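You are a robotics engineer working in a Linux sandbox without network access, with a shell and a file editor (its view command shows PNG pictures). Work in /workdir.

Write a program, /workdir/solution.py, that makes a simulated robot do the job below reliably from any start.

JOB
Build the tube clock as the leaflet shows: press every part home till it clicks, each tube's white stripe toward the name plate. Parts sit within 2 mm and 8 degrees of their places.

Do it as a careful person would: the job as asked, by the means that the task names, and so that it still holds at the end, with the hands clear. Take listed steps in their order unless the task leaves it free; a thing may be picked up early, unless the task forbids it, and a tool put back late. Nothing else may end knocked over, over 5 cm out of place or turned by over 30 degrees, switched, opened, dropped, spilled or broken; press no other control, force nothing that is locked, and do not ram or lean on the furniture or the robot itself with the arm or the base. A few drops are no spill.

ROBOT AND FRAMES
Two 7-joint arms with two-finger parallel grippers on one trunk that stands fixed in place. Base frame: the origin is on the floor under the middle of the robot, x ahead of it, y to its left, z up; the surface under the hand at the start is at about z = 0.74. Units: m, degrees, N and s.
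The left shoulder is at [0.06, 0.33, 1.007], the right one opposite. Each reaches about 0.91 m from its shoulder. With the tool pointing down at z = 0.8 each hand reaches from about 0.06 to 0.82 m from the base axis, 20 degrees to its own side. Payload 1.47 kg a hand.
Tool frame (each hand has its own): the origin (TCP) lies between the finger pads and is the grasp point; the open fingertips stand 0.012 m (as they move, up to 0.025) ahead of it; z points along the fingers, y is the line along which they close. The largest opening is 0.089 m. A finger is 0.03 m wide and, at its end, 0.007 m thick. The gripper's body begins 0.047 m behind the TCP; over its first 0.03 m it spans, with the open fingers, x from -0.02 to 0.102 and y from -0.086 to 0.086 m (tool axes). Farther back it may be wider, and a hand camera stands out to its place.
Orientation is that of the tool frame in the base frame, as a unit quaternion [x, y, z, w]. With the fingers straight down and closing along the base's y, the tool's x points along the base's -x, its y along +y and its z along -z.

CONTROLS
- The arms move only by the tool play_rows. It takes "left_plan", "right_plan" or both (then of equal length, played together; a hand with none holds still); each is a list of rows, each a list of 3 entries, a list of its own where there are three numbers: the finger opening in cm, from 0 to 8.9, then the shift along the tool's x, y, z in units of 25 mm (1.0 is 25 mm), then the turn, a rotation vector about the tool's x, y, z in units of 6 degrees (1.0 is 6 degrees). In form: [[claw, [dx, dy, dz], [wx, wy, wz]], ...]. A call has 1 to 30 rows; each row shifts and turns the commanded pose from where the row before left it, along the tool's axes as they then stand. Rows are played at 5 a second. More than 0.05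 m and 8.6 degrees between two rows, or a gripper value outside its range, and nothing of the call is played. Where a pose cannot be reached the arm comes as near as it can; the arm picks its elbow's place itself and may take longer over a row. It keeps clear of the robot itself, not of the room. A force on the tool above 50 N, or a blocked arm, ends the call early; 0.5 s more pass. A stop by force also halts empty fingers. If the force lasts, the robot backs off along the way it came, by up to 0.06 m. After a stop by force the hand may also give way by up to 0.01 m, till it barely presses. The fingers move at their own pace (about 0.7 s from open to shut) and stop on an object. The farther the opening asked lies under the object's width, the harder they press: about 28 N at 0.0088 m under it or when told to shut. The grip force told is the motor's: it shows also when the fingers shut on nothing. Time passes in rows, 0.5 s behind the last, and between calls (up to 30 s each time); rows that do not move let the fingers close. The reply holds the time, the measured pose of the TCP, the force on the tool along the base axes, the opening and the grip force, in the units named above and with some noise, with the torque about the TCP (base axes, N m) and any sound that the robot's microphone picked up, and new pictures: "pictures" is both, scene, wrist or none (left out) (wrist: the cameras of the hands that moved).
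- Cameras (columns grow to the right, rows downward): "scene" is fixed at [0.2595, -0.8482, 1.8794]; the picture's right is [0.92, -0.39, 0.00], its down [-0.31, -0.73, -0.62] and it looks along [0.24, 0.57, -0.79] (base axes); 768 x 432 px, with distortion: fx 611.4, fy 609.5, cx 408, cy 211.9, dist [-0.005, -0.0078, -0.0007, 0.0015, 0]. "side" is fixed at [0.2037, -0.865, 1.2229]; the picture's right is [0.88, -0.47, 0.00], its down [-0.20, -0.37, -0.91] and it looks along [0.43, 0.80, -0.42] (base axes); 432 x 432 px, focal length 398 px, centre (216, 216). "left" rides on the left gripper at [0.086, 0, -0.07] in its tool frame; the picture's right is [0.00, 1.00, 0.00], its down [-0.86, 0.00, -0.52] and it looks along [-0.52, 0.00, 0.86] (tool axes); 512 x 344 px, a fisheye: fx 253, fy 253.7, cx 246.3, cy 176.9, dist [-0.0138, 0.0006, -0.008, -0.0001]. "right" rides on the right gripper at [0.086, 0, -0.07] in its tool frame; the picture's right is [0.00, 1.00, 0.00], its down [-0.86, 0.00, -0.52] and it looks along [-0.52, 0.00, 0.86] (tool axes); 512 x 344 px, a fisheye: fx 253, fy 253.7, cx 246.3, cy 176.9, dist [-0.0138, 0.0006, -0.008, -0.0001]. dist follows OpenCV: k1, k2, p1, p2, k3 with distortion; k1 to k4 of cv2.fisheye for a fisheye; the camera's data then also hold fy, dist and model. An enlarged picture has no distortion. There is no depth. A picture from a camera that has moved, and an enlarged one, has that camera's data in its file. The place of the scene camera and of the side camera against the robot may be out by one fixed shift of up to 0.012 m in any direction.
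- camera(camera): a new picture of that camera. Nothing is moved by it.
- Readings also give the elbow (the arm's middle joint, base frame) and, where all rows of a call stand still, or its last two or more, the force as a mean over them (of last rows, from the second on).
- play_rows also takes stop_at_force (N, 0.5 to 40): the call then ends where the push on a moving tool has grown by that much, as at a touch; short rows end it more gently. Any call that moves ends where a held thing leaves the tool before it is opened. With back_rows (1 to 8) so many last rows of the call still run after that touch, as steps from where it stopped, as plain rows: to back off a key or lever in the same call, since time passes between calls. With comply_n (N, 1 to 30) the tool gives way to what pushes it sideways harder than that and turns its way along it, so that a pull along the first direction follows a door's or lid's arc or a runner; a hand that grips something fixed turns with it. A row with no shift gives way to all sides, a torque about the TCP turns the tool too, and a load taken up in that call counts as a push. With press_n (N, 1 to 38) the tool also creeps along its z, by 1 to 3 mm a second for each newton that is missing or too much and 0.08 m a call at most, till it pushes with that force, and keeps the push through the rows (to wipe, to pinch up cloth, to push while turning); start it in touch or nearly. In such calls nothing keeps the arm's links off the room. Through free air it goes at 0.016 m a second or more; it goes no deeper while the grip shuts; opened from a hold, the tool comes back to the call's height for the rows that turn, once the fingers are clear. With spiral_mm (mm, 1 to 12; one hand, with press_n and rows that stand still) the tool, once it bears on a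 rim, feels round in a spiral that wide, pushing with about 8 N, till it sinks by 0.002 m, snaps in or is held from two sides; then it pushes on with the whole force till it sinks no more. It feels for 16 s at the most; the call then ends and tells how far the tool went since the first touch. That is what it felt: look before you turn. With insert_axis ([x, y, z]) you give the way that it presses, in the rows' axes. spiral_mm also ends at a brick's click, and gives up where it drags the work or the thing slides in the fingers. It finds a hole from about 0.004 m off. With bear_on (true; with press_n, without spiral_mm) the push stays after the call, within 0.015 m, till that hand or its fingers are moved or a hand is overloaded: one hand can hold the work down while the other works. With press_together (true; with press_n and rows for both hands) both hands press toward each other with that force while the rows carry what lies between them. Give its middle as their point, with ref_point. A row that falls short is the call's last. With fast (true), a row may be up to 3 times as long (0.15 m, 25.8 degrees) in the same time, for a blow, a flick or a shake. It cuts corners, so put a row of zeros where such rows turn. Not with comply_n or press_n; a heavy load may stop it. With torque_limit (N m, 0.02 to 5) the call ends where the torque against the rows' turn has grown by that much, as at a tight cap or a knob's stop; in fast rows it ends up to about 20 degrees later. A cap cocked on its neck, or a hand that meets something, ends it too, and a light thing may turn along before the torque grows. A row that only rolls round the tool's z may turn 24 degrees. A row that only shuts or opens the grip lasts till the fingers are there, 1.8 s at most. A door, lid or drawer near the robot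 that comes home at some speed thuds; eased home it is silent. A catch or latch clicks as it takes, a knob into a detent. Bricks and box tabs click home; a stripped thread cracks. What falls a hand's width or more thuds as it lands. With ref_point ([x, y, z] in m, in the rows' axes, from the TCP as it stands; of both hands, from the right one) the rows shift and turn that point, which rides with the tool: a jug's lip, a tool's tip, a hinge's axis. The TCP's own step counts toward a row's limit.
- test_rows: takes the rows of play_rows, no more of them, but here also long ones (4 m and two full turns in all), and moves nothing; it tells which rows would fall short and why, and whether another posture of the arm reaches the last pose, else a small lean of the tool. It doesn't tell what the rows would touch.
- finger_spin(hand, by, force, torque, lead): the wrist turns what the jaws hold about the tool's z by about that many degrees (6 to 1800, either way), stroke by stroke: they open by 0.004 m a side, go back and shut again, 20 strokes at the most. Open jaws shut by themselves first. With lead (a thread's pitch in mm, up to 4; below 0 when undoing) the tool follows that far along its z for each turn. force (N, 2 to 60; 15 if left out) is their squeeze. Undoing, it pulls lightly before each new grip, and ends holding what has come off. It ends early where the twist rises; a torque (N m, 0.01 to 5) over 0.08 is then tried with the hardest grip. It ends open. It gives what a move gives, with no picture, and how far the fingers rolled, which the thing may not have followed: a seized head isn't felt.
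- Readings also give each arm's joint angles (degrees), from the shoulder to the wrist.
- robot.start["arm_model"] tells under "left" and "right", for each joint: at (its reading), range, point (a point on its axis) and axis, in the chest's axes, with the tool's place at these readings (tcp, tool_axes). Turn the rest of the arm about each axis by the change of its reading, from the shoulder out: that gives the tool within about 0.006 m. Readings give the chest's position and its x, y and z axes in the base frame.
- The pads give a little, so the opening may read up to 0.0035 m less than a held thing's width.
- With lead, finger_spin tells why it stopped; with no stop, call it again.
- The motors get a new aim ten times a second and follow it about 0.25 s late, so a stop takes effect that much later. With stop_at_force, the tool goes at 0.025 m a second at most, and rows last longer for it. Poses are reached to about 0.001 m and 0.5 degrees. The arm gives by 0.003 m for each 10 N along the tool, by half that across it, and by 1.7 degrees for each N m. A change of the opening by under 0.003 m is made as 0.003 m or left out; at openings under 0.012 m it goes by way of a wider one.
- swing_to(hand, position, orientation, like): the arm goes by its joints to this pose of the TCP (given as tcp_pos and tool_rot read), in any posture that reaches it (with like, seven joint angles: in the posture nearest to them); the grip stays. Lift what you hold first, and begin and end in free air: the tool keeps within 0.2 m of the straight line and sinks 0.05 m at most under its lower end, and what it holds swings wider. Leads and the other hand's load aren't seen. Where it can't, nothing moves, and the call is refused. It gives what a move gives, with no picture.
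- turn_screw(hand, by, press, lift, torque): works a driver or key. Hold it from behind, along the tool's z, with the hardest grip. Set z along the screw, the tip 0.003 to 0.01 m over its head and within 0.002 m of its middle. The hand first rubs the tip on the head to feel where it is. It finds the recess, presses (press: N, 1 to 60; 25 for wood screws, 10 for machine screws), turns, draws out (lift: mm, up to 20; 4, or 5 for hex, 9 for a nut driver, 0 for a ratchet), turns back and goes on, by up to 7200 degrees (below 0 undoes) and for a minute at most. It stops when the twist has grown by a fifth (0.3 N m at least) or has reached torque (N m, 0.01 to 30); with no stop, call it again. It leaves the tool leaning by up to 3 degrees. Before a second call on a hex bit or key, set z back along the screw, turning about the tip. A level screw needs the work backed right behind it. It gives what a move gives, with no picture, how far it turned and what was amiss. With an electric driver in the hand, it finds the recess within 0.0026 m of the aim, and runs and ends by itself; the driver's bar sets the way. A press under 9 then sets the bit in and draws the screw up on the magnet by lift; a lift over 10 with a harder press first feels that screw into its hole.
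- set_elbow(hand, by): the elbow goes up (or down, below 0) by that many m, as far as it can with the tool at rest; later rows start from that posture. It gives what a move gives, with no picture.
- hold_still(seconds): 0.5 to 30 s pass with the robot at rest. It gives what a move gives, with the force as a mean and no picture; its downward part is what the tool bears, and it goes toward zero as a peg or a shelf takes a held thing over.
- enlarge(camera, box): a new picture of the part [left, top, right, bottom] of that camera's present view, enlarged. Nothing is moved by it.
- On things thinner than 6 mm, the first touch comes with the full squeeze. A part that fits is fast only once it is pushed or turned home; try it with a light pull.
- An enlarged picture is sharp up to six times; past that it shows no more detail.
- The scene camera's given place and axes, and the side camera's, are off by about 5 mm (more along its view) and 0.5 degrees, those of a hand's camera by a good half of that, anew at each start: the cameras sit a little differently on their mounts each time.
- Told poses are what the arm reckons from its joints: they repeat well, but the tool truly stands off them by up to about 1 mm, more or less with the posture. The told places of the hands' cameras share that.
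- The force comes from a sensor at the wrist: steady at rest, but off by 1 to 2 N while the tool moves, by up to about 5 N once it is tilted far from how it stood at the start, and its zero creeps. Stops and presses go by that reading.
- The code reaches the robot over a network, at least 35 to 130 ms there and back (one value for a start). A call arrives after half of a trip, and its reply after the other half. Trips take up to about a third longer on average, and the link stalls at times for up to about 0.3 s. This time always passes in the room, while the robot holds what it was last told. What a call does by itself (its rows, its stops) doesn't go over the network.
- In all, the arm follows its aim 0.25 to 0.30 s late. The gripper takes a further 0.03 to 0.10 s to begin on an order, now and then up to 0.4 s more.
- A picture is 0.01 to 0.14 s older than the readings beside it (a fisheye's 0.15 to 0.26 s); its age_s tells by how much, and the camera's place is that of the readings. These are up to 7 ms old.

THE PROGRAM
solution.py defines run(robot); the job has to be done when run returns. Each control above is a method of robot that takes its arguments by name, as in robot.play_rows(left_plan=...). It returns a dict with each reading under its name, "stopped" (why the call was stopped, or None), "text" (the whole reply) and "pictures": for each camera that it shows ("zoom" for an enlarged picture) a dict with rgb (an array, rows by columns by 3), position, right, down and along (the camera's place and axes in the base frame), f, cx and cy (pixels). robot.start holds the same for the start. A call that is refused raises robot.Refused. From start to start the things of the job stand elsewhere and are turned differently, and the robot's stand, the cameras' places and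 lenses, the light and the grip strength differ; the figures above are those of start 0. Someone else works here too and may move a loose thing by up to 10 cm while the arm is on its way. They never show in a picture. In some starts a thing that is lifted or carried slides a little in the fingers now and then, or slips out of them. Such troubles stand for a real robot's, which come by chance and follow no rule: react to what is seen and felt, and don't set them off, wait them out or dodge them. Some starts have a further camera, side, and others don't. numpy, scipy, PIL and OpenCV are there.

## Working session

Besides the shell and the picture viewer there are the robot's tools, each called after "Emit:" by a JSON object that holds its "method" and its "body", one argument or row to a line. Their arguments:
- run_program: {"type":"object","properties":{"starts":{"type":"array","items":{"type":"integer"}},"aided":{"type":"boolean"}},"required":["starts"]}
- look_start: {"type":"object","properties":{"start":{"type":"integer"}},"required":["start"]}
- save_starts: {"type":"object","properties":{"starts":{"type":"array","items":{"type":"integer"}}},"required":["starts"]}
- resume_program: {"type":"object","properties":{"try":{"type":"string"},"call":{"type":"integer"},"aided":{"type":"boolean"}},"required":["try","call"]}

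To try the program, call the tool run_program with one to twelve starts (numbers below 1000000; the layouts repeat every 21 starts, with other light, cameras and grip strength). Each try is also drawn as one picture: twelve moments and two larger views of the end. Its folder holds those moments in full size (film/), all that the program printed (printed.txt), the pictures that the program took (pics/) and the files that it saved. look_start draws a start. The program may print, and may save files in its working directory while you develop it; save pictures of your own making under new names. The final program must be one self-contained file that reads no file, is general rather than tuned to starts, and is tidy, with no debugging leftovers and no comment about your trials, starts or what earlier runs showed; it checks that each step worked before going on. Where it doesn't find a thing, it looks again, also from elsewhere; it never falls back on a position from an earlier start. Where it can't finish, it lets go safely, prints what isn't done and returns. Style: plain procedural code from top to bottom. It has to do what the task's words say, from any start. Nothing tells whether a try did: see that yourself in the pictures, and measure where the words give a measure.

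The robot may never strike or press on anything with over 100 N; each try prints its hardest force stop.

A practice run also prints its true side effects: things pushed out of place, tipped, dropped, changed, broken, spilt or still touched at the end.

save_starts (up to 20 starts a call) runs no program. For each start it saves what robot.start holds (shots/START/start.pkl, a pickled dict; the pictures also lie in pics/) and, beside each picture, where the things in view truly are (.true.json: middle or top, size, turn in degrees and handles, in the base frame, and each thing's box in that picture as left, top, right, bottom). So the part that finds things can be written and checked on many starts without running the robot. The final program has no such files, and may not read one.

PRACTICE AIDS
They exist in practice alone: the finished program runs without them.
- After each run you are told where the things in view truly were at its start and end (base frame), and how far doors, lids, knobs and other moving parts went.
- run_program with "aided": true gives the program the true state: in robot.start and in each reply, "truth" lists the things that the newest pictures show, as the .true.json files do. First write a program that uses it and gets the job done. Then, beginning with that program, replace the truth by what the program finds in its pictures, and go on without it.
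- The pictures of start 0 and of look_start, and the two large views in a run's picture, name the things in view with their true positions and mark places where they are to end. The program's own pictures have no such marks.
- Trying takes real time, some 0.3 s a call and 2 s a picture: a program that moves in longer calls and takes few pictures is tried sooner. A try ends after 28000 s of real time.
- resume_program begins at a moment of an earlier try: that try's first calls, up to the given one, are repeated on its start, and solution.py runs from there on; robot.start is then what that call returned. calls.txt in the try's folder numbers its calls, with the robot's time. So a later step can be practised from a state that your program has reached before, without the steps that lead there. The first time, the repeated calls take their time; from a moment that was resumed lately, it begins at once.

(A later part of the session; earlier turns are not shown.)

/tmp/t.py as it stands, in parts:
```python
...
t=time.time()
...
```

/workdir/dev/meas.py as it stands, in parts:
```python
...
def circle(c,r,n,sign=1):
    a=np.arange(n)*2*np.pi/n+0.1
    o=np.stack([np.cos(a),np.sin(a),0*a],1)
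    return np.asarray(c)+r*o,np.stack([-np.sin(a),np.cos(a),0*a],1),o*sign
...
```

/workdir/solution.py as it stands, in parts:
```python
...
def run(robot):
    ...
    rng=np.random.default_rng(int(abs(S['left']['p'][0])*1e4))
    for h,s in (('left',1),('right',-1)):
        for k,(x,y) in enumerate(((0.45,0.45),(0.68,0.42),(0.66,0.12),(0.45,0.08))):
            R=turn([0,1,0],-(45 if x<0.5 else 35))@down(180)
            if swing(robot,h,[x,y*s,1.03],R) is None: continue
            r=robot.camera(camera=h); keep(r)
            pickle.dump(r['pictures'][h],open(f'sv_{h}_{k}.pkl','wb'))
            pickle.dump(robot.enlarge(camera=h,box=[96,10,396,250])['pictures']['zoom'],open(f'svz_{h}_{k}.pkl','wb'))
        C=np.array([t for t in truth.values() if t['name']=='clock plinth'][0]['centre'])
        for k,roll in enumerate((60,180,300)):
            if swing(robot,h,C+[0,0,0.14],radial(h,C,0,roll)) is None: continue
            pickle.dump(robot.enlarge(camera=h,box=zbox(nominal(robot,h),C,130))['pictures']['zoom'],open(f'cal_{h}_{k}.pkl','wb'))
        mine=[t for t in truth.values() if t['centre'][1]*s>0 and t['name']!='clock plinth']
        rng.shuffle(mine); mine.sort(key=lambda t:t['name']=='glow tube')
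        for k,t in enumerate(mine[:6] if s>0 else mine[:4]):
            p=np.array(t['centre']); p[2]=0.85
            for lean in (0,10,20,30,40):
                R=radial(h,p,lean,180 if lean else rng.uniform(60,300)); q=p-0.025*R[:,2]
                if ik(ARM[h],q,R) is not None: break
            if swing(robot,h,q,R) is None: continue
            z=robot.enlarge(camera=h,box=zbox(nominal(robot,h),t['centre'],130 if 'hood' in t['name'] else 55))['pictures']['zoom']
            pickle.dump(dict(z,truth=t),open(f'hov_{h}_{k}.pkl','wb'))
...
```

View /workdir/v/a.png

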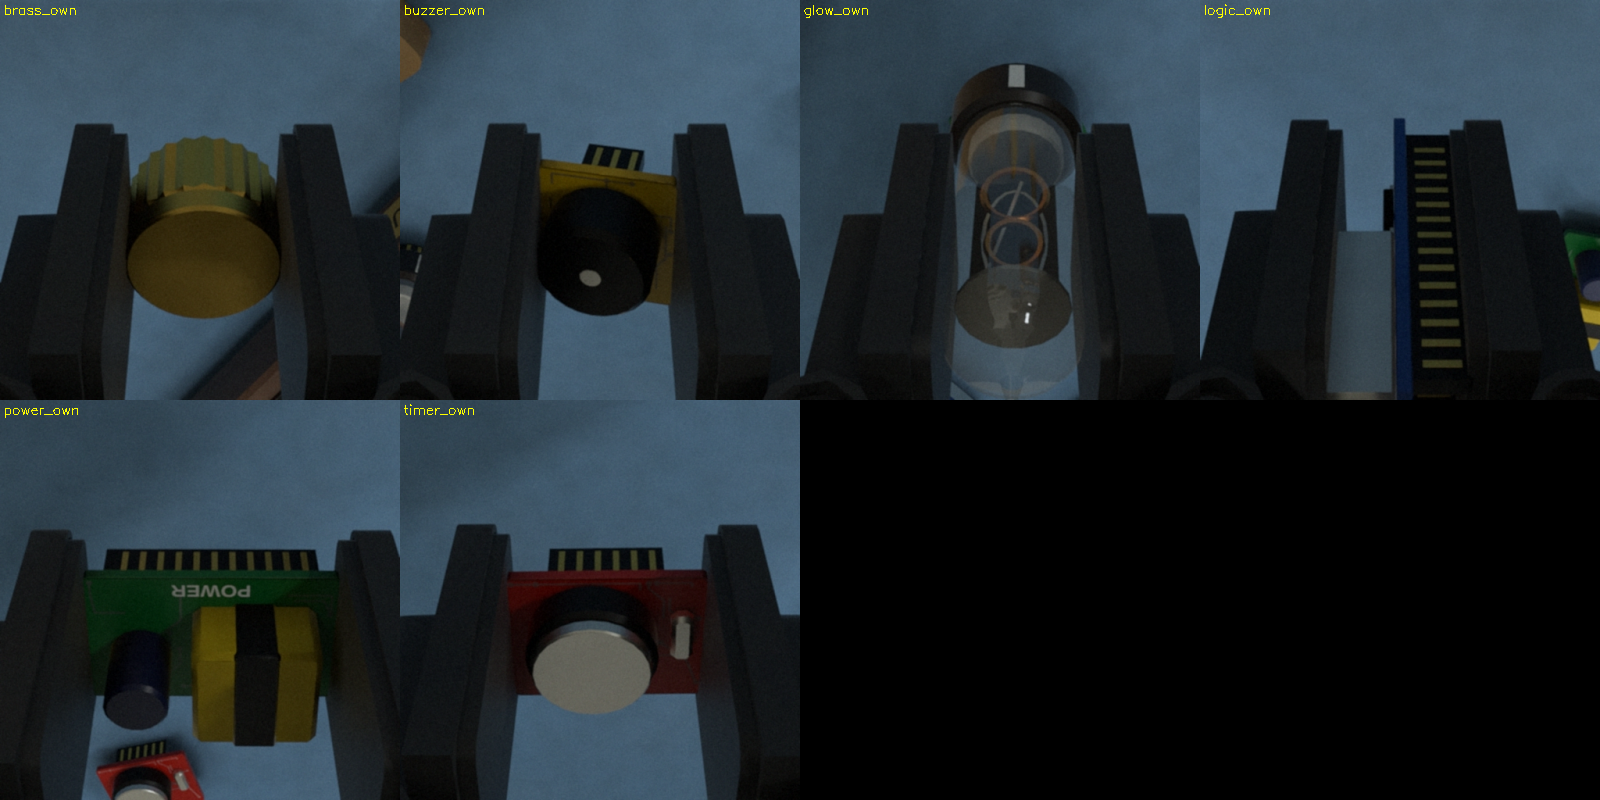

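View /workdir/v/b.png

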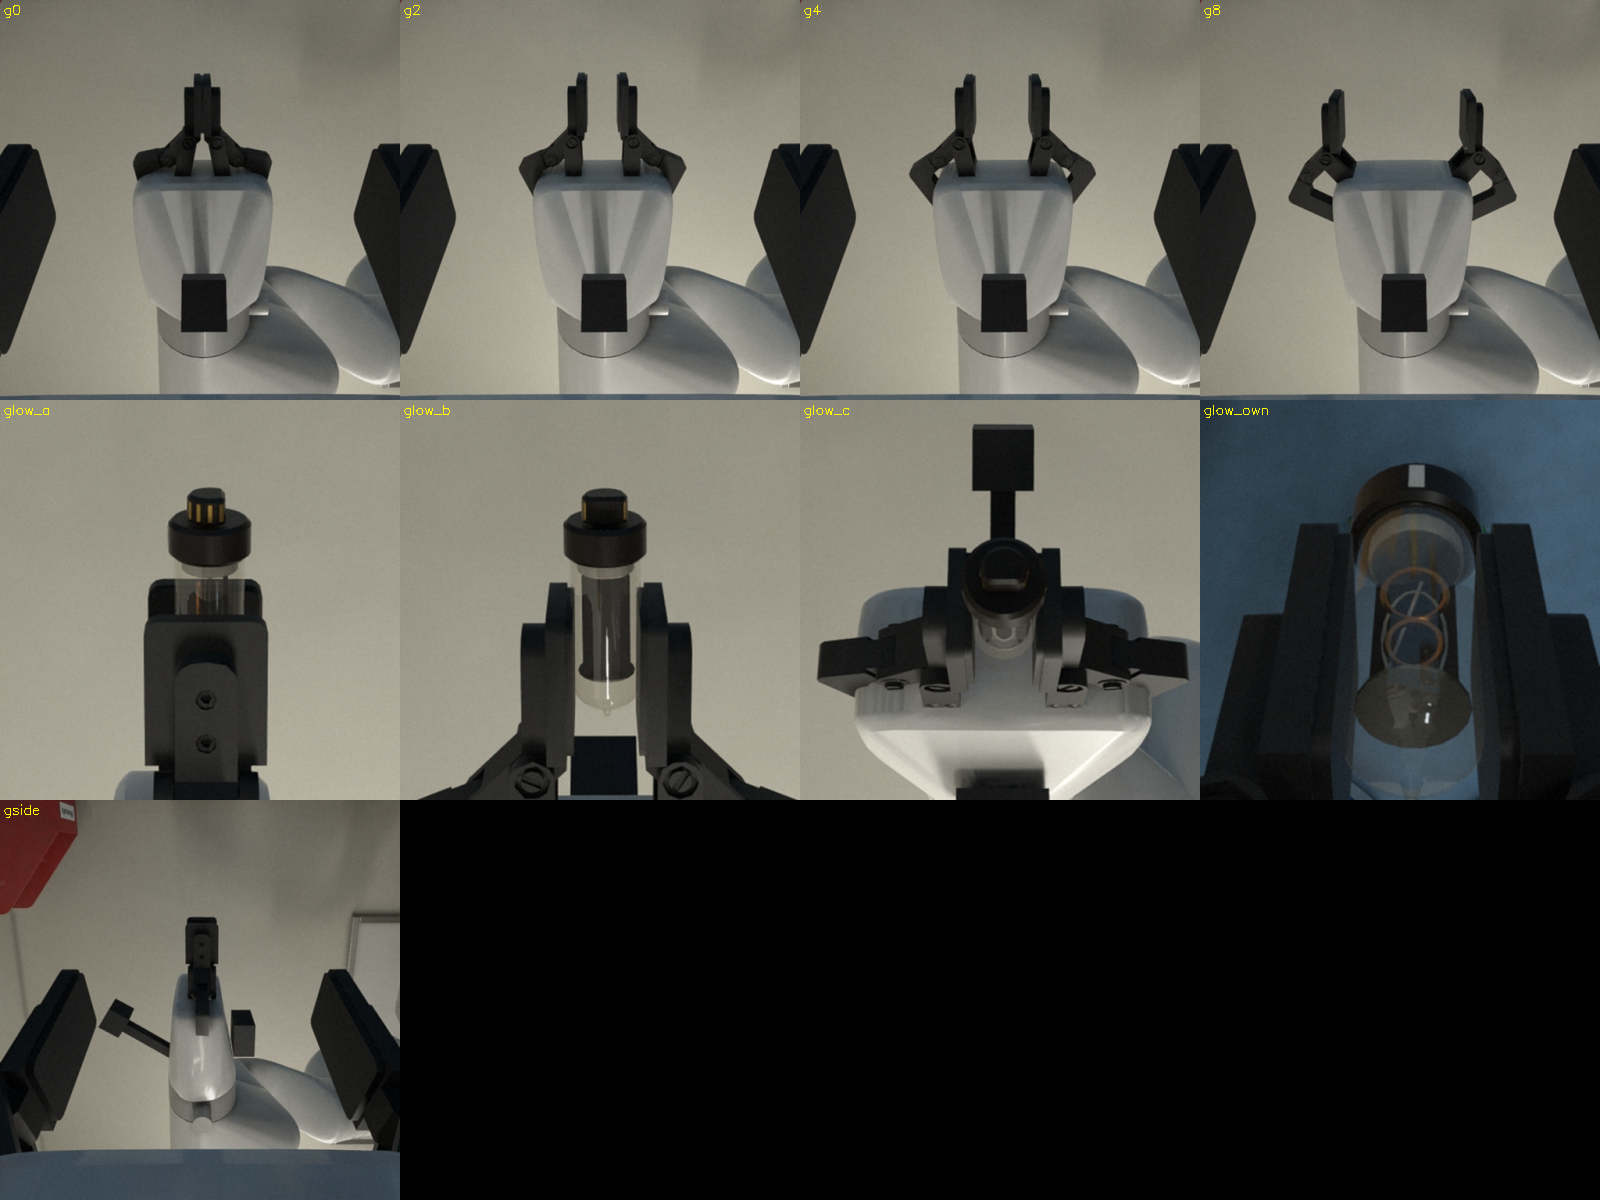

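```bash
mkdir -p /workdir/src; cd /workdir/src; cat > a_geom.py <<'E'
import cv2
import numpy as np
from scipy.ndimage import map_coordinates
from scipy.optimize import least_squares
from scipy.spatial.transform import Rotation

MM = 0.001
TABLE_Z = 0.74
HANDS = ("left", "right")
X, Y, Z = np.eye(3)


# ---------------------------------------------------------------- poses

def shift(x=0.0, y=0.0, z=0.0):
    """A pose (4 x 4) that only translates."""
    pose = np.eye(4)
    pose[:3, 3] = x, y, z
    return pose


def spin(axis, degrees):
    """A pose that only turns; the axis may carry a length of its own."""
    pose = np.eye(4)
    pose[:3, :3] = cv2.Rodrigues(np.radians(degrees) * np.asarray(axis, float))[0]
    return pose


def inverse(pose):
    return np.linalg.inv(pose)


def place(pose, points):
    return np.asarray(points) @ pose[:3, :3].T + pose[:3, 3]


def turn_vector(pose):
    """The turn of a pose as a rotation vector in degrees."""
    return np.degrees(Rotation.from_matrix(pose[:3, :3]).as_rotvec())


def heading(vector):
    return np.degrees(np.arctan2(vector[1], vector[0]))


def wrap(degrees):
    return (degrees + 180) % 360 - 180


def tilt_of(pose):
    return np.degrees(np.arccos(np.clip(pose[2, 2], -1, 1)))


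def apart(a, b):
    """The level distance between two poses."""
    return np.hypot(*(a[:2, 3] - b[:2, 3]))


E
cat > b_model.py <<'E'
# ---------------------------------------------------------------- shapes
# A thing is a list of convex solids (colour, corners, traced), lowest first, given in mm
# from the middle of its foot. The outlines of the traced solids serve for measuring.

def block(colour, x, y, z0, z1, half_x, half_y, traced=False):
    corners = [[x + a * half_x, y + b * half_y, z] for z in {z0, z1} for a in (-1, 1) for b in (-1, 1)]
    return colour, np.array(corners) * MM, traced


def lathe(colour, x, y, profile, traced=False):
    """A round solid from its (height, radius) pairs."""
    angles = np.arange(32) * np.pi / 16
    corners = [[x + r * np.cos(a), y + r * np.sin(a), z] for z, r in profile for a in angles]
    return colour, np.array(corners) * MM, traced


def board(colour, length):
    return [block("black", 0, -9, 0, 6, length / 2 - 3, 1.3), block("black", 0, 9, 0, 6, length / 2 - 6, 1.3),
            block(colour, 0, 0, 6, 7.6, length / 2, 11.5), block(colour, 0, 0, 7.6, 7.6, length / 2, 11.5, True)]


MODULES = {"timer": (-10, 28, "red"), "logic": (-54, 44, "blue"),
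           "buzzer": (66, 20, "yellow"), "power": (30, 36, "green")}
TUBE_XS = (-101, -71, -15, 15, 71, 101)
LAMP_XS = (-43, 43)
KNOB_XS = (-108, 108)

SHAPES = {
    "timer": board("red", 28) + [
        block("silver", 10.5, 1.5, 7.6, 11, 1.3, 3.8), lathe("black", -2, 1.5, [(7.6, 9), (13, 9)]),
        lathe("silver", -2, 1.5, [(13, 8.3), (16, 8.3)]), lathe("silver", -2, 1.5, [(16, 8.1)], True)],
    "logic": board("blue", 44) + [
        block("black", 13, 1.5, 7.6, 9.6, 5, 4.5), block("silver", -7, 1.5, 7.6, 16, 12, 8.5),
        block("silver", -7, 1.5, 16, 16, 12, 8.5, True)],
    "buzzer": board("yellow", 20) + [
        lathe("black", 0, 2, [(7.6, 8), (18, 8)], True), lathe("silver", 0, 2, [(18, 1.4)], True)],
    "power": board("green", 36) + [
        lathe("navy", 10, 2, [(7.6, 4.5), (18, 4.5)], True), block("yellow", -6, 1.5, 7.6, 19, 8.5, 8.5, True),
        block("black", -6, 1.5, 19, 19, 3, 8.5)],
    "hood": [block("smoke", 0, 0, 0, 26, 84.5, 20, True)],
    "knob": [lathe("brass", 0, 0, [(0, 11), (15, 11)]), lathe("brass", 0, 0, [(15, 10.6)], True)],
    "lamp": [lathe("brass", 0, 0, [(0, 2.3), (7, 2.3)]), lathe("black", 0, 0, [(7, 5.5), (25, 5.5)], True),
             lathe("orange", 0, 0, [(25, 4), (39, 4), (41, 3.46), (42.5, 2), (43, 0.5)], True)],
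    "tube": [lathe("black", 0, 0, [(0, 6), (7.5, 6)]), lathe("black", 0, 0, [(7.5, 11), (17, 11)], True),
             lathe("glass", 0, 0, [(17, 9.5), (54, 9.5), (59, 5)]), lathe("beige", 0, 0, [(50, 7.5)], True)],
    "plinth": [block("brown", 0, 0, 0, 22, 130, 57.5), block("black", 0, 0, 23.6, 23.6, 123, 50.5)]
    + [block(colour, x, 27, 23.6, 23.6, length / 2, 13) for x, length, colour in MODULES.values()]
    + [block("white", x, y, 31.1, 31.1, length / 2 - short, 3.06, True)
       for x, length, _ in MODULES.values() for y, short in ((18, 1.28), (36, 4.28))]
    + [lathe("white", x, -26, [(31.5, 12 if x in TUBE_XS else 6)], True) for x in TUBE_XS + LAMP_XS],
}


E
cat > c_vision.py <<'E'
# ---------------------------------------------------------------- pictures

def project(picture, points):
    """The pixels at which points of the base frame show."""
    local = place(inverse(picture["pose"]), points)
    x, y, z = local[..., 0], local[..., 1], local[..., 2]
    if picture.get("model") == "fisheye":
        radius = np.maximum(np.hypot(x, y), 1e-9)
        angle = np.arctan2(radius, z)
        scale = angle * np.polyval(np.r_[picture["dist"][::-1], 1], angle ** 2) / radius
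    else:
        scale = 1 / np.maximum(z, 1e-3)
    return np.stack([picture["cx"] + picture["f"] * x * scale,
                     picture["cy"] + picture.get("fy", picture["f"]) * y * scale], -1)


def camera_pose(picture):
    pose = shift(*picture["position"])
    pose[:3, :3] = np.array([picture["right"], picture["down"], picture["along"]]).T
    return pose


def draw_solids(picture, solids, pose, size):
    """A map of which solid (counted from 1) shows at each pixel."""
    labels = np.zeros(size, np.uint8)
    for number, (_, corners, _) in enumerate(solids, 1):
        hull = cv2.convexHull(project(picture, place(pose, corners)).astype(np.float32))
        cv2.fillConvexPoly(labels, np.round(hull * 16).astype(np.int32), number, shift=4)
    return labels


def outline(picture, corners, pose):
    """Points along a solid's outline as the camera sees it, with their outward directions."""
    pixels = project(picture, place(pose, corners))
    order = cv2.convexHull(pixels.astype(np.float32), returnPoints=False).ravel()
    ring = np.r_[order, order[0]]
    run = np.r_[0, np.cumsum(np.linalg.norm(np.diff(corners[ring], axis=0), axis=1))]
    steps = np.linspace(0, run[-1], int(np.clip(run[-1] / (2 * MM), 16, 80)), endpoint=False) + 0.3 * MM
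    points = np.stack([np.interp(steps, run, corners[ring, k]) for k in range(3)], 1)
    along = np.diff(pixels[ring], axis=0)[np.searchsorted(run, steps).clip(1, len(order)) - 1]
    return points, along[:, ::-1] * [1, -1] / np.maximum(np.linalg.norm(along, axis=1), 1e-9)[:, None]


def sample(image, pixels, order=1):
    """An image's values at pixels; 0 outside it."""
    return map_coordinates(image, [pixels[..., 1], pixels[..., 0]], order=order)


def trace_edges(picture, solids, pose, reach):
    """Find a thing's outlines within reach (m) of where the pose puts them.

    Gives the model's points, the pixels found for them, the outward directions, the pixels
    per metre and the edges' contrast."""
    labels = draw_solids(picture, solids, pose, picture["free"].shape)
    found = [(np.zeros((0, 3)), np.zeros((0, 2)), np.zeros((0, 2)), np.zeros(0), np.zeros(0))]
    for number, (_, corners, traced) in enumerate(solids, 1):
        inside = (labels == number) & (picture["free"] > 0) if traced else []
        if np.count_nonzero(inside) < 20:
            continue
        points, normals = outline(picture, corners, pose)
        pixels = project(picture, place(pose, points))
        scale = picture["f"] / np.linalg.norm(place(pose, corners.mean(0)) - picture["pose"][:3, 3])
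        steps = np.arange(-1, 1.001, 0.5 / max(2.5, round(reach * scale))) * max(2.5, round(reach * scale))
        lines = pixels[:, None] + steps[:, None] * normals[:, None]
        seen = (sample(labels, pixels - 2 * normals, 0) == number) & (sample(labels, pixels + 2 * normals, 0) < number)
        seen &= sample(picture["free"], lines, 0).all(1)
        if not seen.any():
            continue
        points, normals, pixels, lines = points[seen], normals[seen], pixels[seen], lines[seen]
        across = normals[:, None, ::-1] * [1.5, -1.5]
        profiles = np.stack([sum(sample(layer, lines + k * across) for k in (-1, 0, 1)) / 3
                             for layer in picture["layers"]], -1)
        rim = np.stack([sample(layer, pixels - max(3, reach * scale / 2) * normals) for layer in picture["layers"]], -1)
        own = np.median(rim, 0)
        unlike = np.linalg.norm(profiles - own, axis=-1)
        rise = (unlike[:, 2:] - unlike[:, :-2]) / (1 + np.maximum(unlike[:, :-2], 0) / 200)
        rows, peak = np.arange(len(rise)), rise[:, 1:-1].argmax(1) + 1
        before, top, after = (rise[rows, peak + k] for k in (-1, 0, 1))
        offset = steps[peak + 1] + 0.25 * (before - after) / np.minimum(before - 2 * top + after, -1e-6)
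        contrast = top * (top >= before) * (top >= after)
        found.append((points, pixels + offset[:, None] * normals, normals, np.full(len(points), scale), contrast))
    return [np.concatenate(column) for column in zip(*found)]


def nudge(values):
    """A small motion from three shifts (mm) and three turns (degrees)."""
    return shift(*np.asarray(values[:3]) * MM) @ spin(values[3:6], 1)


def fit_pose(pictures, solids, pose, slack, reach=3.0, mount_slack=1e-3):
    """Refine a pose by a thing's outlines.

    slack tells how far it may be off in its own axes (three times mm, three times degrees).
    Gives the pose, the share of the outline that agrees and the correction of the camera."""
    slack = np.r_[np.maximum(slack, 1e-3), np.ones(6) * mount_slack]
    values, share = np.zeros(12), 0.0

    def corrected(values):
        mount = nudge(values[6:] * slack[6:])
        return pose @ nudge(values[:6] * slack[:6]), [dict(p, pose=p["pose"] @ mount) for p in pictures]

    def misses(values):
        now, views = corrected(values)
        return np.concatenate([((project(view, place(now, points)) - pixels) * normals).sum(1) / scale / MM
                               for view, (points, pixels, normals, scale, _) in zip(views, edges)])

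    for step in reach, max(0.6 * reach, 0.8), max(0.3 * reach, 0.8), 0.8, 0.6:
        now, views = corrected(values)
        edges = [trace_edges(view, solids, now, step * MM) for view in views]
        weight = np.clip((np.concatenate([edge[4] for edge in edges]) - 1) / 3, 0, 1)
        if weight.sum() < 8:
            return pose, 0.0, np.eye(4)
        values = least_squares(lambda v: np.r_[weight * misses(v) / (0.3 * step), 0.3 * v], values,
                               loss="cauchy", max_nfev=12).x
        share = np.mean((np.abs(misses(values)) < 0.35) & (weight > 0.3))
    return corrected(values)[0], share, nudge(values[6:] * slack[6:])


E
cat > ../dev/off.py <<'E'
import glob,pickle,sys,time
for f in ('a_geom','b_model','c_vision'): exec(open(f'/workdir/src/{f}.py').read())
np.set_printoptions(precision=2,suppress=True,linewidth=160)
def L(f): return pickle.load(open(f,'rb'))
KIND={'clock plinth':'plinth','logic module':'logic','timer module':'timer','power module':'power','buzzer module':'buzzer','smoked hood':'hood','brass knob':'knob','dot lamp':'lamp','glow tube':'tube'}
def tpose(t): return shift(t['centre'][0],t['centre'][1],TABLE_Z)@spin(Z,t['yaw'])
def prep(z,mount=np.eye(4)):
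    z=dict(z,pose=camera_pose(z)@mount)
    z['layers']=cv2.split(cv2.GaussianBlur(z['rgb'].astype(np.float32),(0,0),0.8))
    z['free']=np.ones(z['rgb'].shape[:2],np.uint8)
    return z
def show(z,solids,pose,half=None,size=400,text='',found=True):
    c=project(z,place(pose,np.concatenate([s[1] for s in solids])))
    m=(c.min(0)+c.max(0))/2; half=half or (c.max(0)-c.min(0)).max()*0.6+5
    k=size/2/half
    A=np.array([[k,0,size/2-k*m[0]],[0,k,size/2-k*m[1]]])
    im=cv2.warpAffine(z['rgb'],A,(size,size),flags=cv2.INTER_CUBIC)
    im=np.clip(im*(200/np.percentile(im,97)),0,255).astype(np.uint8)[...,::-1].copy()
    for i,(_,V,tr) in enumerate(solids):
        P,n=outline(z,V,pose); uv=project(z,place(pose,P))
        lab=draw_solids(z,solids,pose,z['free'].shape)
        for u in uv[sample(lab,uv-1.5*n,0)==i+1]@A[:,:2].T+A[:,2]: cv2.circle(im,tuple(np.round(u*16).astype(int)),16,(0,255,0) if tr else (255,0,255),-1,cv2.LINE_AA,4)
    cv2.putText(im,text,(3,14),0,0.45,(0,255,255),1)
    return im
def sheet(ims,cols,out):
    H,W=ims[0].shape[:2]; rows=(len(ims)+cols-1)//cols
    M=np.zeros((rows*H,cols*W,3),np.uint8)
    for k,i in enumerate(ims): M[k//cols*H:k//cols*H+H,k%cols*W:k%cols*W+W]=i
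    cv2.imwrite('/workdir/v/'+out+'.png',M)
E
cd ..; cat > dev/t1.py <<'E'
exec(open('/workdir/dev/off.py').read())
ims=[];M={}
for d in sorted(glob.glob('runs/010_start*')):
    T=L(d+'/truth.pkl'); t=[t for t in T if t['name']=='clock plinth'][0]
    for h in HANDS:
        Zs=[prep(L(f)) for f in sorted(glob.glob(f'{d}/cal_{h}_*.pkl'))]
        t0=time.time()
        rings=[(c,v,tr and len(v)>4) for c,v,tr in SHAPES['plinth']]
        p,s,m=fit_pose(Zs,rings,tpose(t),[5,5,0,0,0,3],6,[2,2,2,.4,.4,.4])
        Z2=[dict(z,pose=z['pose']@m) for z in Zs]
        p,s,m2=fit_pose(Z2,SHAPES['plinth'],p,[5,5,0,0,0,3],1,[2,2,2,.4,.4,.4]); m=m@m2
        e=inverse(tpose(t))@p
        print(d,h,len(Zs),'share %.2f'%s,(p[:3,3]-tpose(t)[:3,3])*1000,turn_vector(e)[2].round(2),'mount',m[:3,3]*1000,turn_vector(m),round(time.time()-t0,1))
        M[d,h]=m,p
        if len(ims)<6: ims.append(show(dict(Zs[0],pose=Zs[0]['pose']@m),SHAPES['plinth'],p,size=600))
pickle.dump(M,open('dev/mounts.pkl','wb')); sheet(ims,3,'a')
E
python dev/t1.py
```

```text
runs/010_start22 left 3 share 0.58 [-0.38 -0.35  0.  ] -25.83 mount [38.06  7.1   4.33] [  0.19 -13.01  22.05] 0.9
runs/010_start22 right 3 share 0.57 [-1.07  0.55  0.  ] -1.44 mount [0.29 2.53 1.89] [ 0.5  -0.61  0.77] 0.7
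runs/010_start27 left 3 share 0.64 [-1.45  0.79 -0.  ] -1.95 mount [ 0.77 -0.49  5.39] [ 0.14 -0.84  2.12] 0.6
runs/010_start27 right 3 share 0.61 [-1.87 -1.18  0.  ] -0.6 mount [4.4  0.94 3.11] [ 0.23 -0.63  0.56] 0.6
runs/010_start31 left 3 share 0.58 [-0.16  2.92  0.  ] -4.05 mount [ 4.4   0.59 -2.59] [-0.06 -1.69  2.95] 0.6
runs/010_start31 right 3 share 0.63 [-1.02  1.3   0.  ] -1.06 mount [ 2.75 -1.65  1.76] [ 0.2  -0.63  0.52] 0.5
runs/010_start33 left 3 share 0.64 [-0.65 -1.23  0.  ] 1.6 mount [-0.93  2.18  0.37] [ 0.11  0.47 -1.  ] 0.6
runs/010_start33 right 3 share 0.58 [-1.25  1.27  0.  ] -7.54 mount [13.47  1.44  1.55] [ 0.12 -4.05  6.61] 0.5
runs/010_start34 left 3 share 0.53 [-0.59  0.87  0.  ] -10.29 mount [14.46  0.58  1.18] [-0.4  -5.22  8.82] 0.5
runs/010_start34 right 3 share 0.59 [-2.25  0.04 -0.  ] -32.7 mount [48.38 11.97  5.94] [  0.1  -17.05  27.94] 0.6
runs/010_start35 left 3 share 0.63 [-1.13 -0.23 -0.  ] 35.65 mount [-51.83  13.53  13.63] [  0.23  18.67 -30.99] 0.5
runs/010_start35 right 3 share 0.54 [ 2.6   1.24 -0.  ] -21.7 mount [28.1   4.26  5.03] [  0.19 -10.86  18.53] 0.6
runs/010_start36 left 3 share 0.54 [-0.58  0.26  0.  ] 10.8 mount [-18.91   5.48  -5.62] [-0.15  5.31 -9.2 ] 0.6
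runs/010_start36 right 3 share 0.57 [-0.29  2.43 -0.  ] 0.45 mount [-1.81  1.22 -1.65] [-0.18  0.33 -0.08] 0.5
runs/010_start39 left 3 share 0.64 [0.47 0.54 0.  ] -1.3 mount [ 1.44 -1.78  2.16] [-0.05 -0.65  1.59] 0.6
runs/010_start39 right 3 share 0.61 [ 0.52 -2.21  0.  ] -22.04 mount [34.22  7.46  2.46] [  0.18 -11.73  19.24] 0.5
runs/010_start40 left 3 share 0.52 [-0.67 -1.6   0.  ] -58.21 mount [72.8  35.64 26.06] [ -0.2  -30.59  49.6 ] 0.6
runs/010_start40 right 3 share 0.60 [ 2.05 -0.53  0.  ] -0.69 mount [5.73 0.2  4.23] [-0.24 -0.68  1.09] 0.5
```

View /workdir/v/a.png

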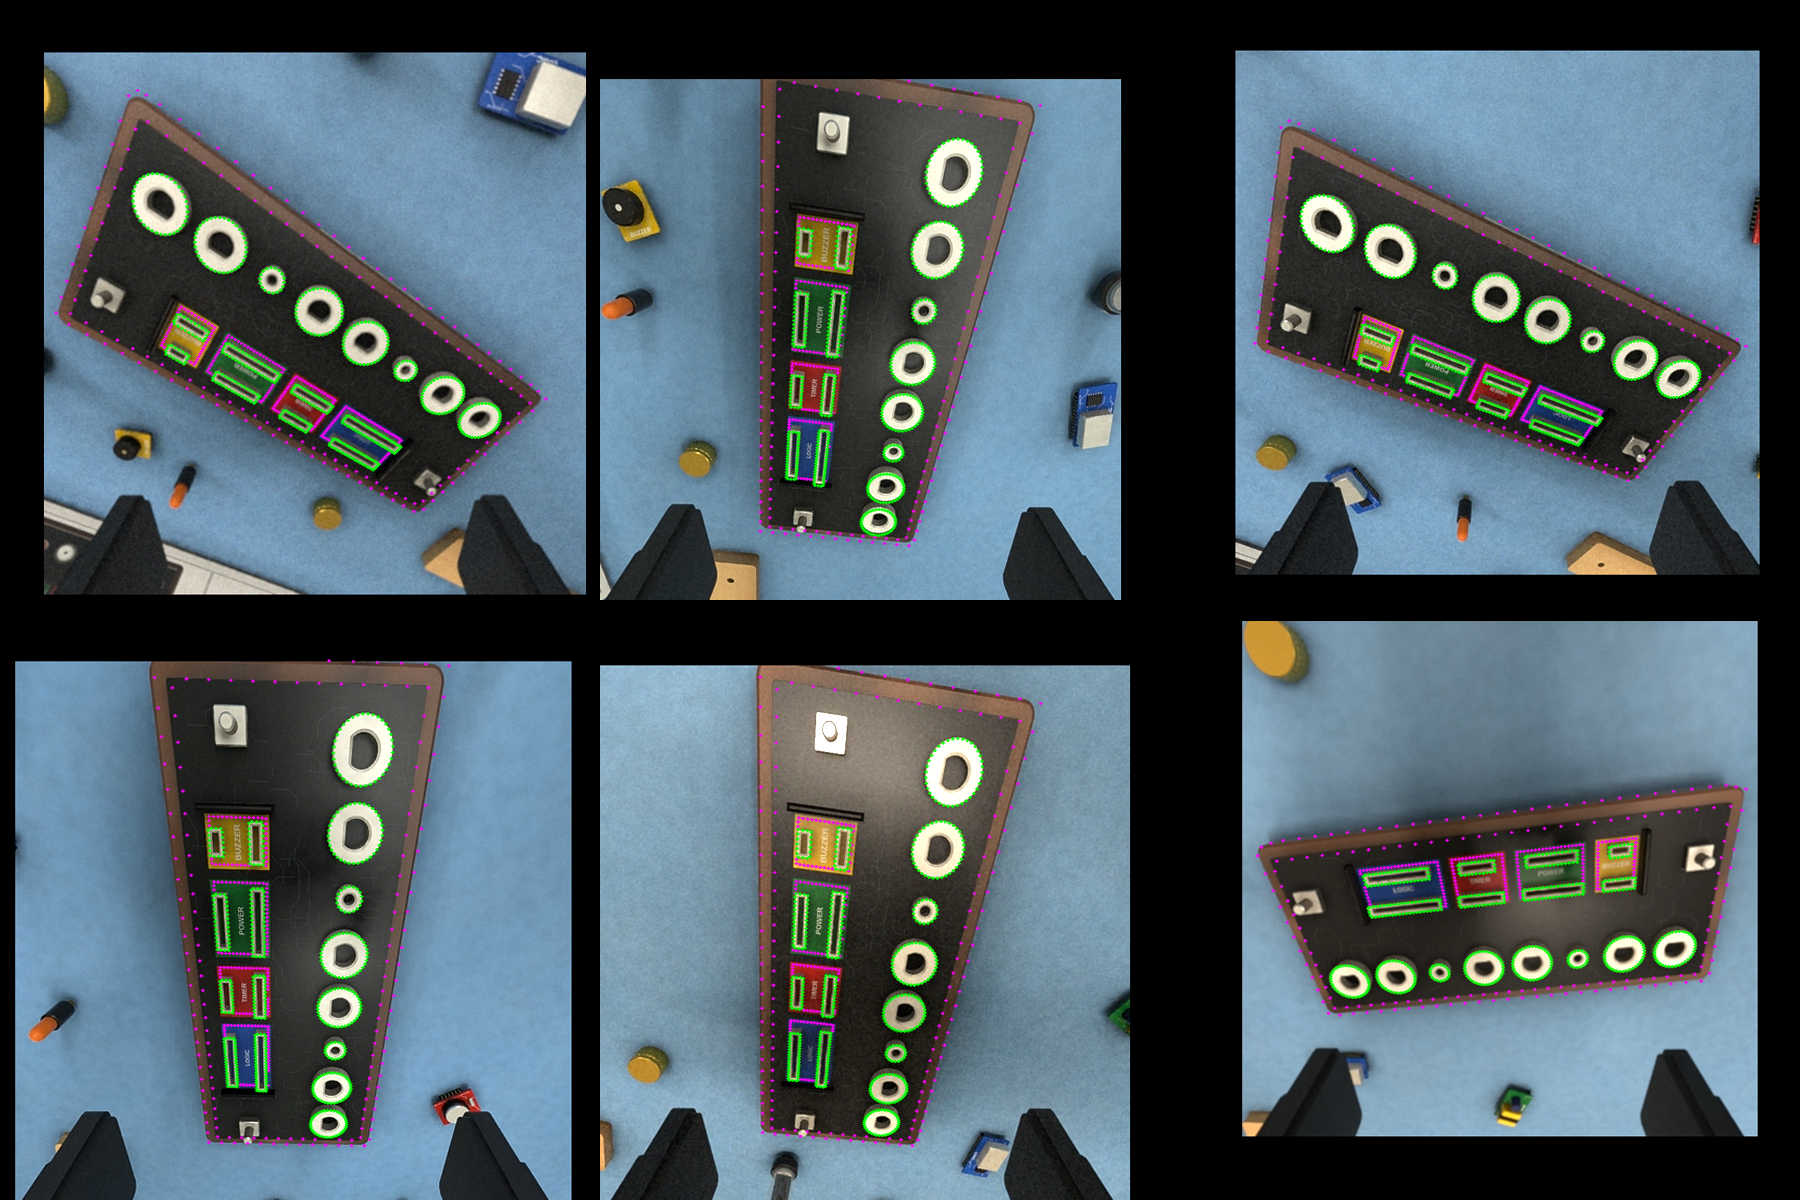

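```bash
cd /workdir; python - <<'E'
s=open('src/c_vision.py').read()
s=s.replace('''    for number, (_, corners, traced) in enumerate(solids, 1):
        inside = (labels == number) & (picture["free"] > 0) if traced else []
        if np.count_nonzero(inside) < 20:
            continue
''','''    for number, (colour, corners, traced) in enumerate(solids, 1):
        if not traced:
            continue
''')
s=s.replace('''        own = np.median(rim, 0)
        unlike = np.linalg.norm(profiles - own, axis=-1)
        rise = (unlike[:, 2:] - unlike[:, :-2]) / (1 + np.maximum(unlike[:, :-2], 0) / 200)
''','''        unlike = np.linalg.norm(profiles - (255 if colour == "white" else np.median(rim, 0)), axis=-1)
        rise = unlike[:, 2:] - unlike[:, :-2]
''')
s=s.replace('''        values = least_squares(lambda v: np.r_[weight * misses(v) / (0.3 * step), 0.3 * v], values,
                               loss="cauchy", max_nfev=12).x
        share = np.mean((np.abs(misses(values)) < 0.35) & (weight > 0.3))
''','''        miss = misses(values)
        slopes = np.stack([(misses(values + 0.01 * unit) - miss) / 0.01 for unit in np.eye(12)], 1)
        change = np.zeros(12)
        for width in np.geomspace(step, 0.25 * step, 8):
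            trust = weight / (1 + ((miss + slopes @ change) / width) ** 2) ** 2 / (3 * width) ** 2
            change = -np.linalg.solve(slopes.T * trust @ slopes + np.eye(12), slopes.T * trust @ miss + values)
        values = values + change
        share = np.mean((np.abs(miss + slopes @ change) < 0.35) & (weight > 0.3))
''')
open('src/c_vision.py','w').write(s)
s=open('src/a_geom.py').read()
s=s.replace("from scipy.optimize import least_squares\n","")
open('src/a_geom.py','w').write(s)
E
python dev/t1.py
cat > dev/t2.py <<'E'
exec(open('/workdir/dev/off.py').read())
M=L('dev/mounts.pkl'); ims={}; out=[]
for d in sorted(glob.glob('runs/010_start*')):
    for h in HANDS:
        for f in sorted(glob.glob(f'{d}/hov_{h}_*.pkl')):
            z=prep(L(f),M[d,h][0]); t=z['truth']; k=KIND[t['name']]
            if t['tilt']>5: continue
            p,s,_=fit_pose([z],SHAPES[k],tpose(t),[4,4,0,0,0,3 if k not in('knob','lamp','tube') else 0],4)
            e=(p[:3,3]-tpose(t)[:3,3])*1000; y=turn_vector(inverse(tpose(t))@p)[2]
            out.append((k,h,f,p,s))
            ims.setdefault(k,[]).append(show(z,SHAPES[k],p,size=260,text='%s %.1f %.1f %.1f s%.2f'%(h[0],e[0],e[1],y,s)))
pickle.dump(out,open('dev/fits.pkl','wb'))
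sheet(sum([ims[k][:7] for k in ('timer','logic','buzzer','power')],[]),7,'a')
sheet(sum([ims[k][:7] for k in ('hood','knob','lamp','tube')],[]),7,'b')
E
python dev/t2.py
```

```text
runs/010_start22 left 3 share 0.77 [-0.43 -1.03 -0.  ] -0.3 mount [ 0.13  0.06 -0.06] [0.36 0.3  0.22] 0.3
runs/010_start22 right 3 share 0.84 [-1.28  0.63  0.  ] -0.47 mount [-0.77  1.31  1.69] [ 0.19 -0.2  -0.08] 0.3
runs/010_start27 left 3 share 0.86 [-1.33  0.67  0.  ] 0.18 mount [-2.34 -0.38  5.59] [0.14 0.21 0.32] 0.3
runs/010_start27 right 3 share 0.90 [-1.85 -1.21  0.  ] 0.31 mount [2.58 0.42 2.99] [ 0.06 -0.03 -0.16] 0.3
runs/010_start31 left 3 share 0.96 [-0.22  2.82 -0.  ] -0.75 mount [-0.92  0.88 -2.47] [0.02 0.08 0.17] 0.3
runs/010_start31 right 3 share 0.82 [-1.08  1.28  0.  ] -0.2 mount [ 1.31 -1.33  1.95] [ 0.29 -0.16 -0.18] 0.3
runs/010_start33 left 3 share 0.94 [-0.88 -1.26 -0.  ] 0.42 mount [0.08 2.05 0.34] [ 0.04  0.05 -0.  ] 0.3
runs/010_start33 right 3 share 0.67 [-1.05  1.07  0.  ] 0.31 mount [1.8  0.84 1.37] [ 0.21  0.01 -0.12] 0.3
runs/010_start34 left 3 share 0.90 [-0.79  0.6   0.  ] -0.13 mount [-0.7   0.41  0.23] [-0.2   0.04  0.05] 0.3
runs/010_start34 right 3 share 0.80 [-2.11 -0.93 -0.  ] -0.05 mount [ 0.86  0.46 -1.75] [ 0.24  0.03 -0.03] 0.3
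runs/010_start35 left 3 share 0.84 [-0.69  0.41  0.  ] -0.57 mount [-1.41 -2.19  4.54] [-0.04 -0.16 -0.03] 0.3
runs/010_start35 right 3 share 0.81 [2.12 1.33 0.  ] -0.34 mount [-2.78 -0.15  2.69] [0.14 0.13 0.28] 0.3
runs/010_start36 left 3 share 0.66 [-0.38  0.34 -0.  ] 0.11 mount [-2.8   3.99 -6.27] [-0.07 -0.25  0.04] 0.3
runs/010_start36 right 3 share 0.90 [-0.25  2.54 -0.  ] 0.14 mount [-1.37  1.66 -1.65] [-0.08  0.16  0.21] 0.3
runs/010_start39 left 3 share 0.94 [0.45 0.63 0.  ] 0.27 mount [-0.8  -1.87  2.39] [-0.07  0.16  0.19] 0.3
runs/010_start39 right 3 share 0.82 [ 0.74 -2.03 -0.  ] 0.59 mount [ 1.28  1.53 -0.96] [ 0.19 -0.06 -0.11] 0.3
runs/010_start40 left 3 share 0.68 [-0.32 -0.5   0.  ] -0.01 mount [ 0.73 -0.06  3.87] [-0.41  0.08  0.01] 0.3
runs/010_start40 right 3 share 0.75 [ 2.05 -0.47  0.  ] 0.74 mount [3.19 0.24 4.52] [-0.17  0.15 -0.12] 0.3
```

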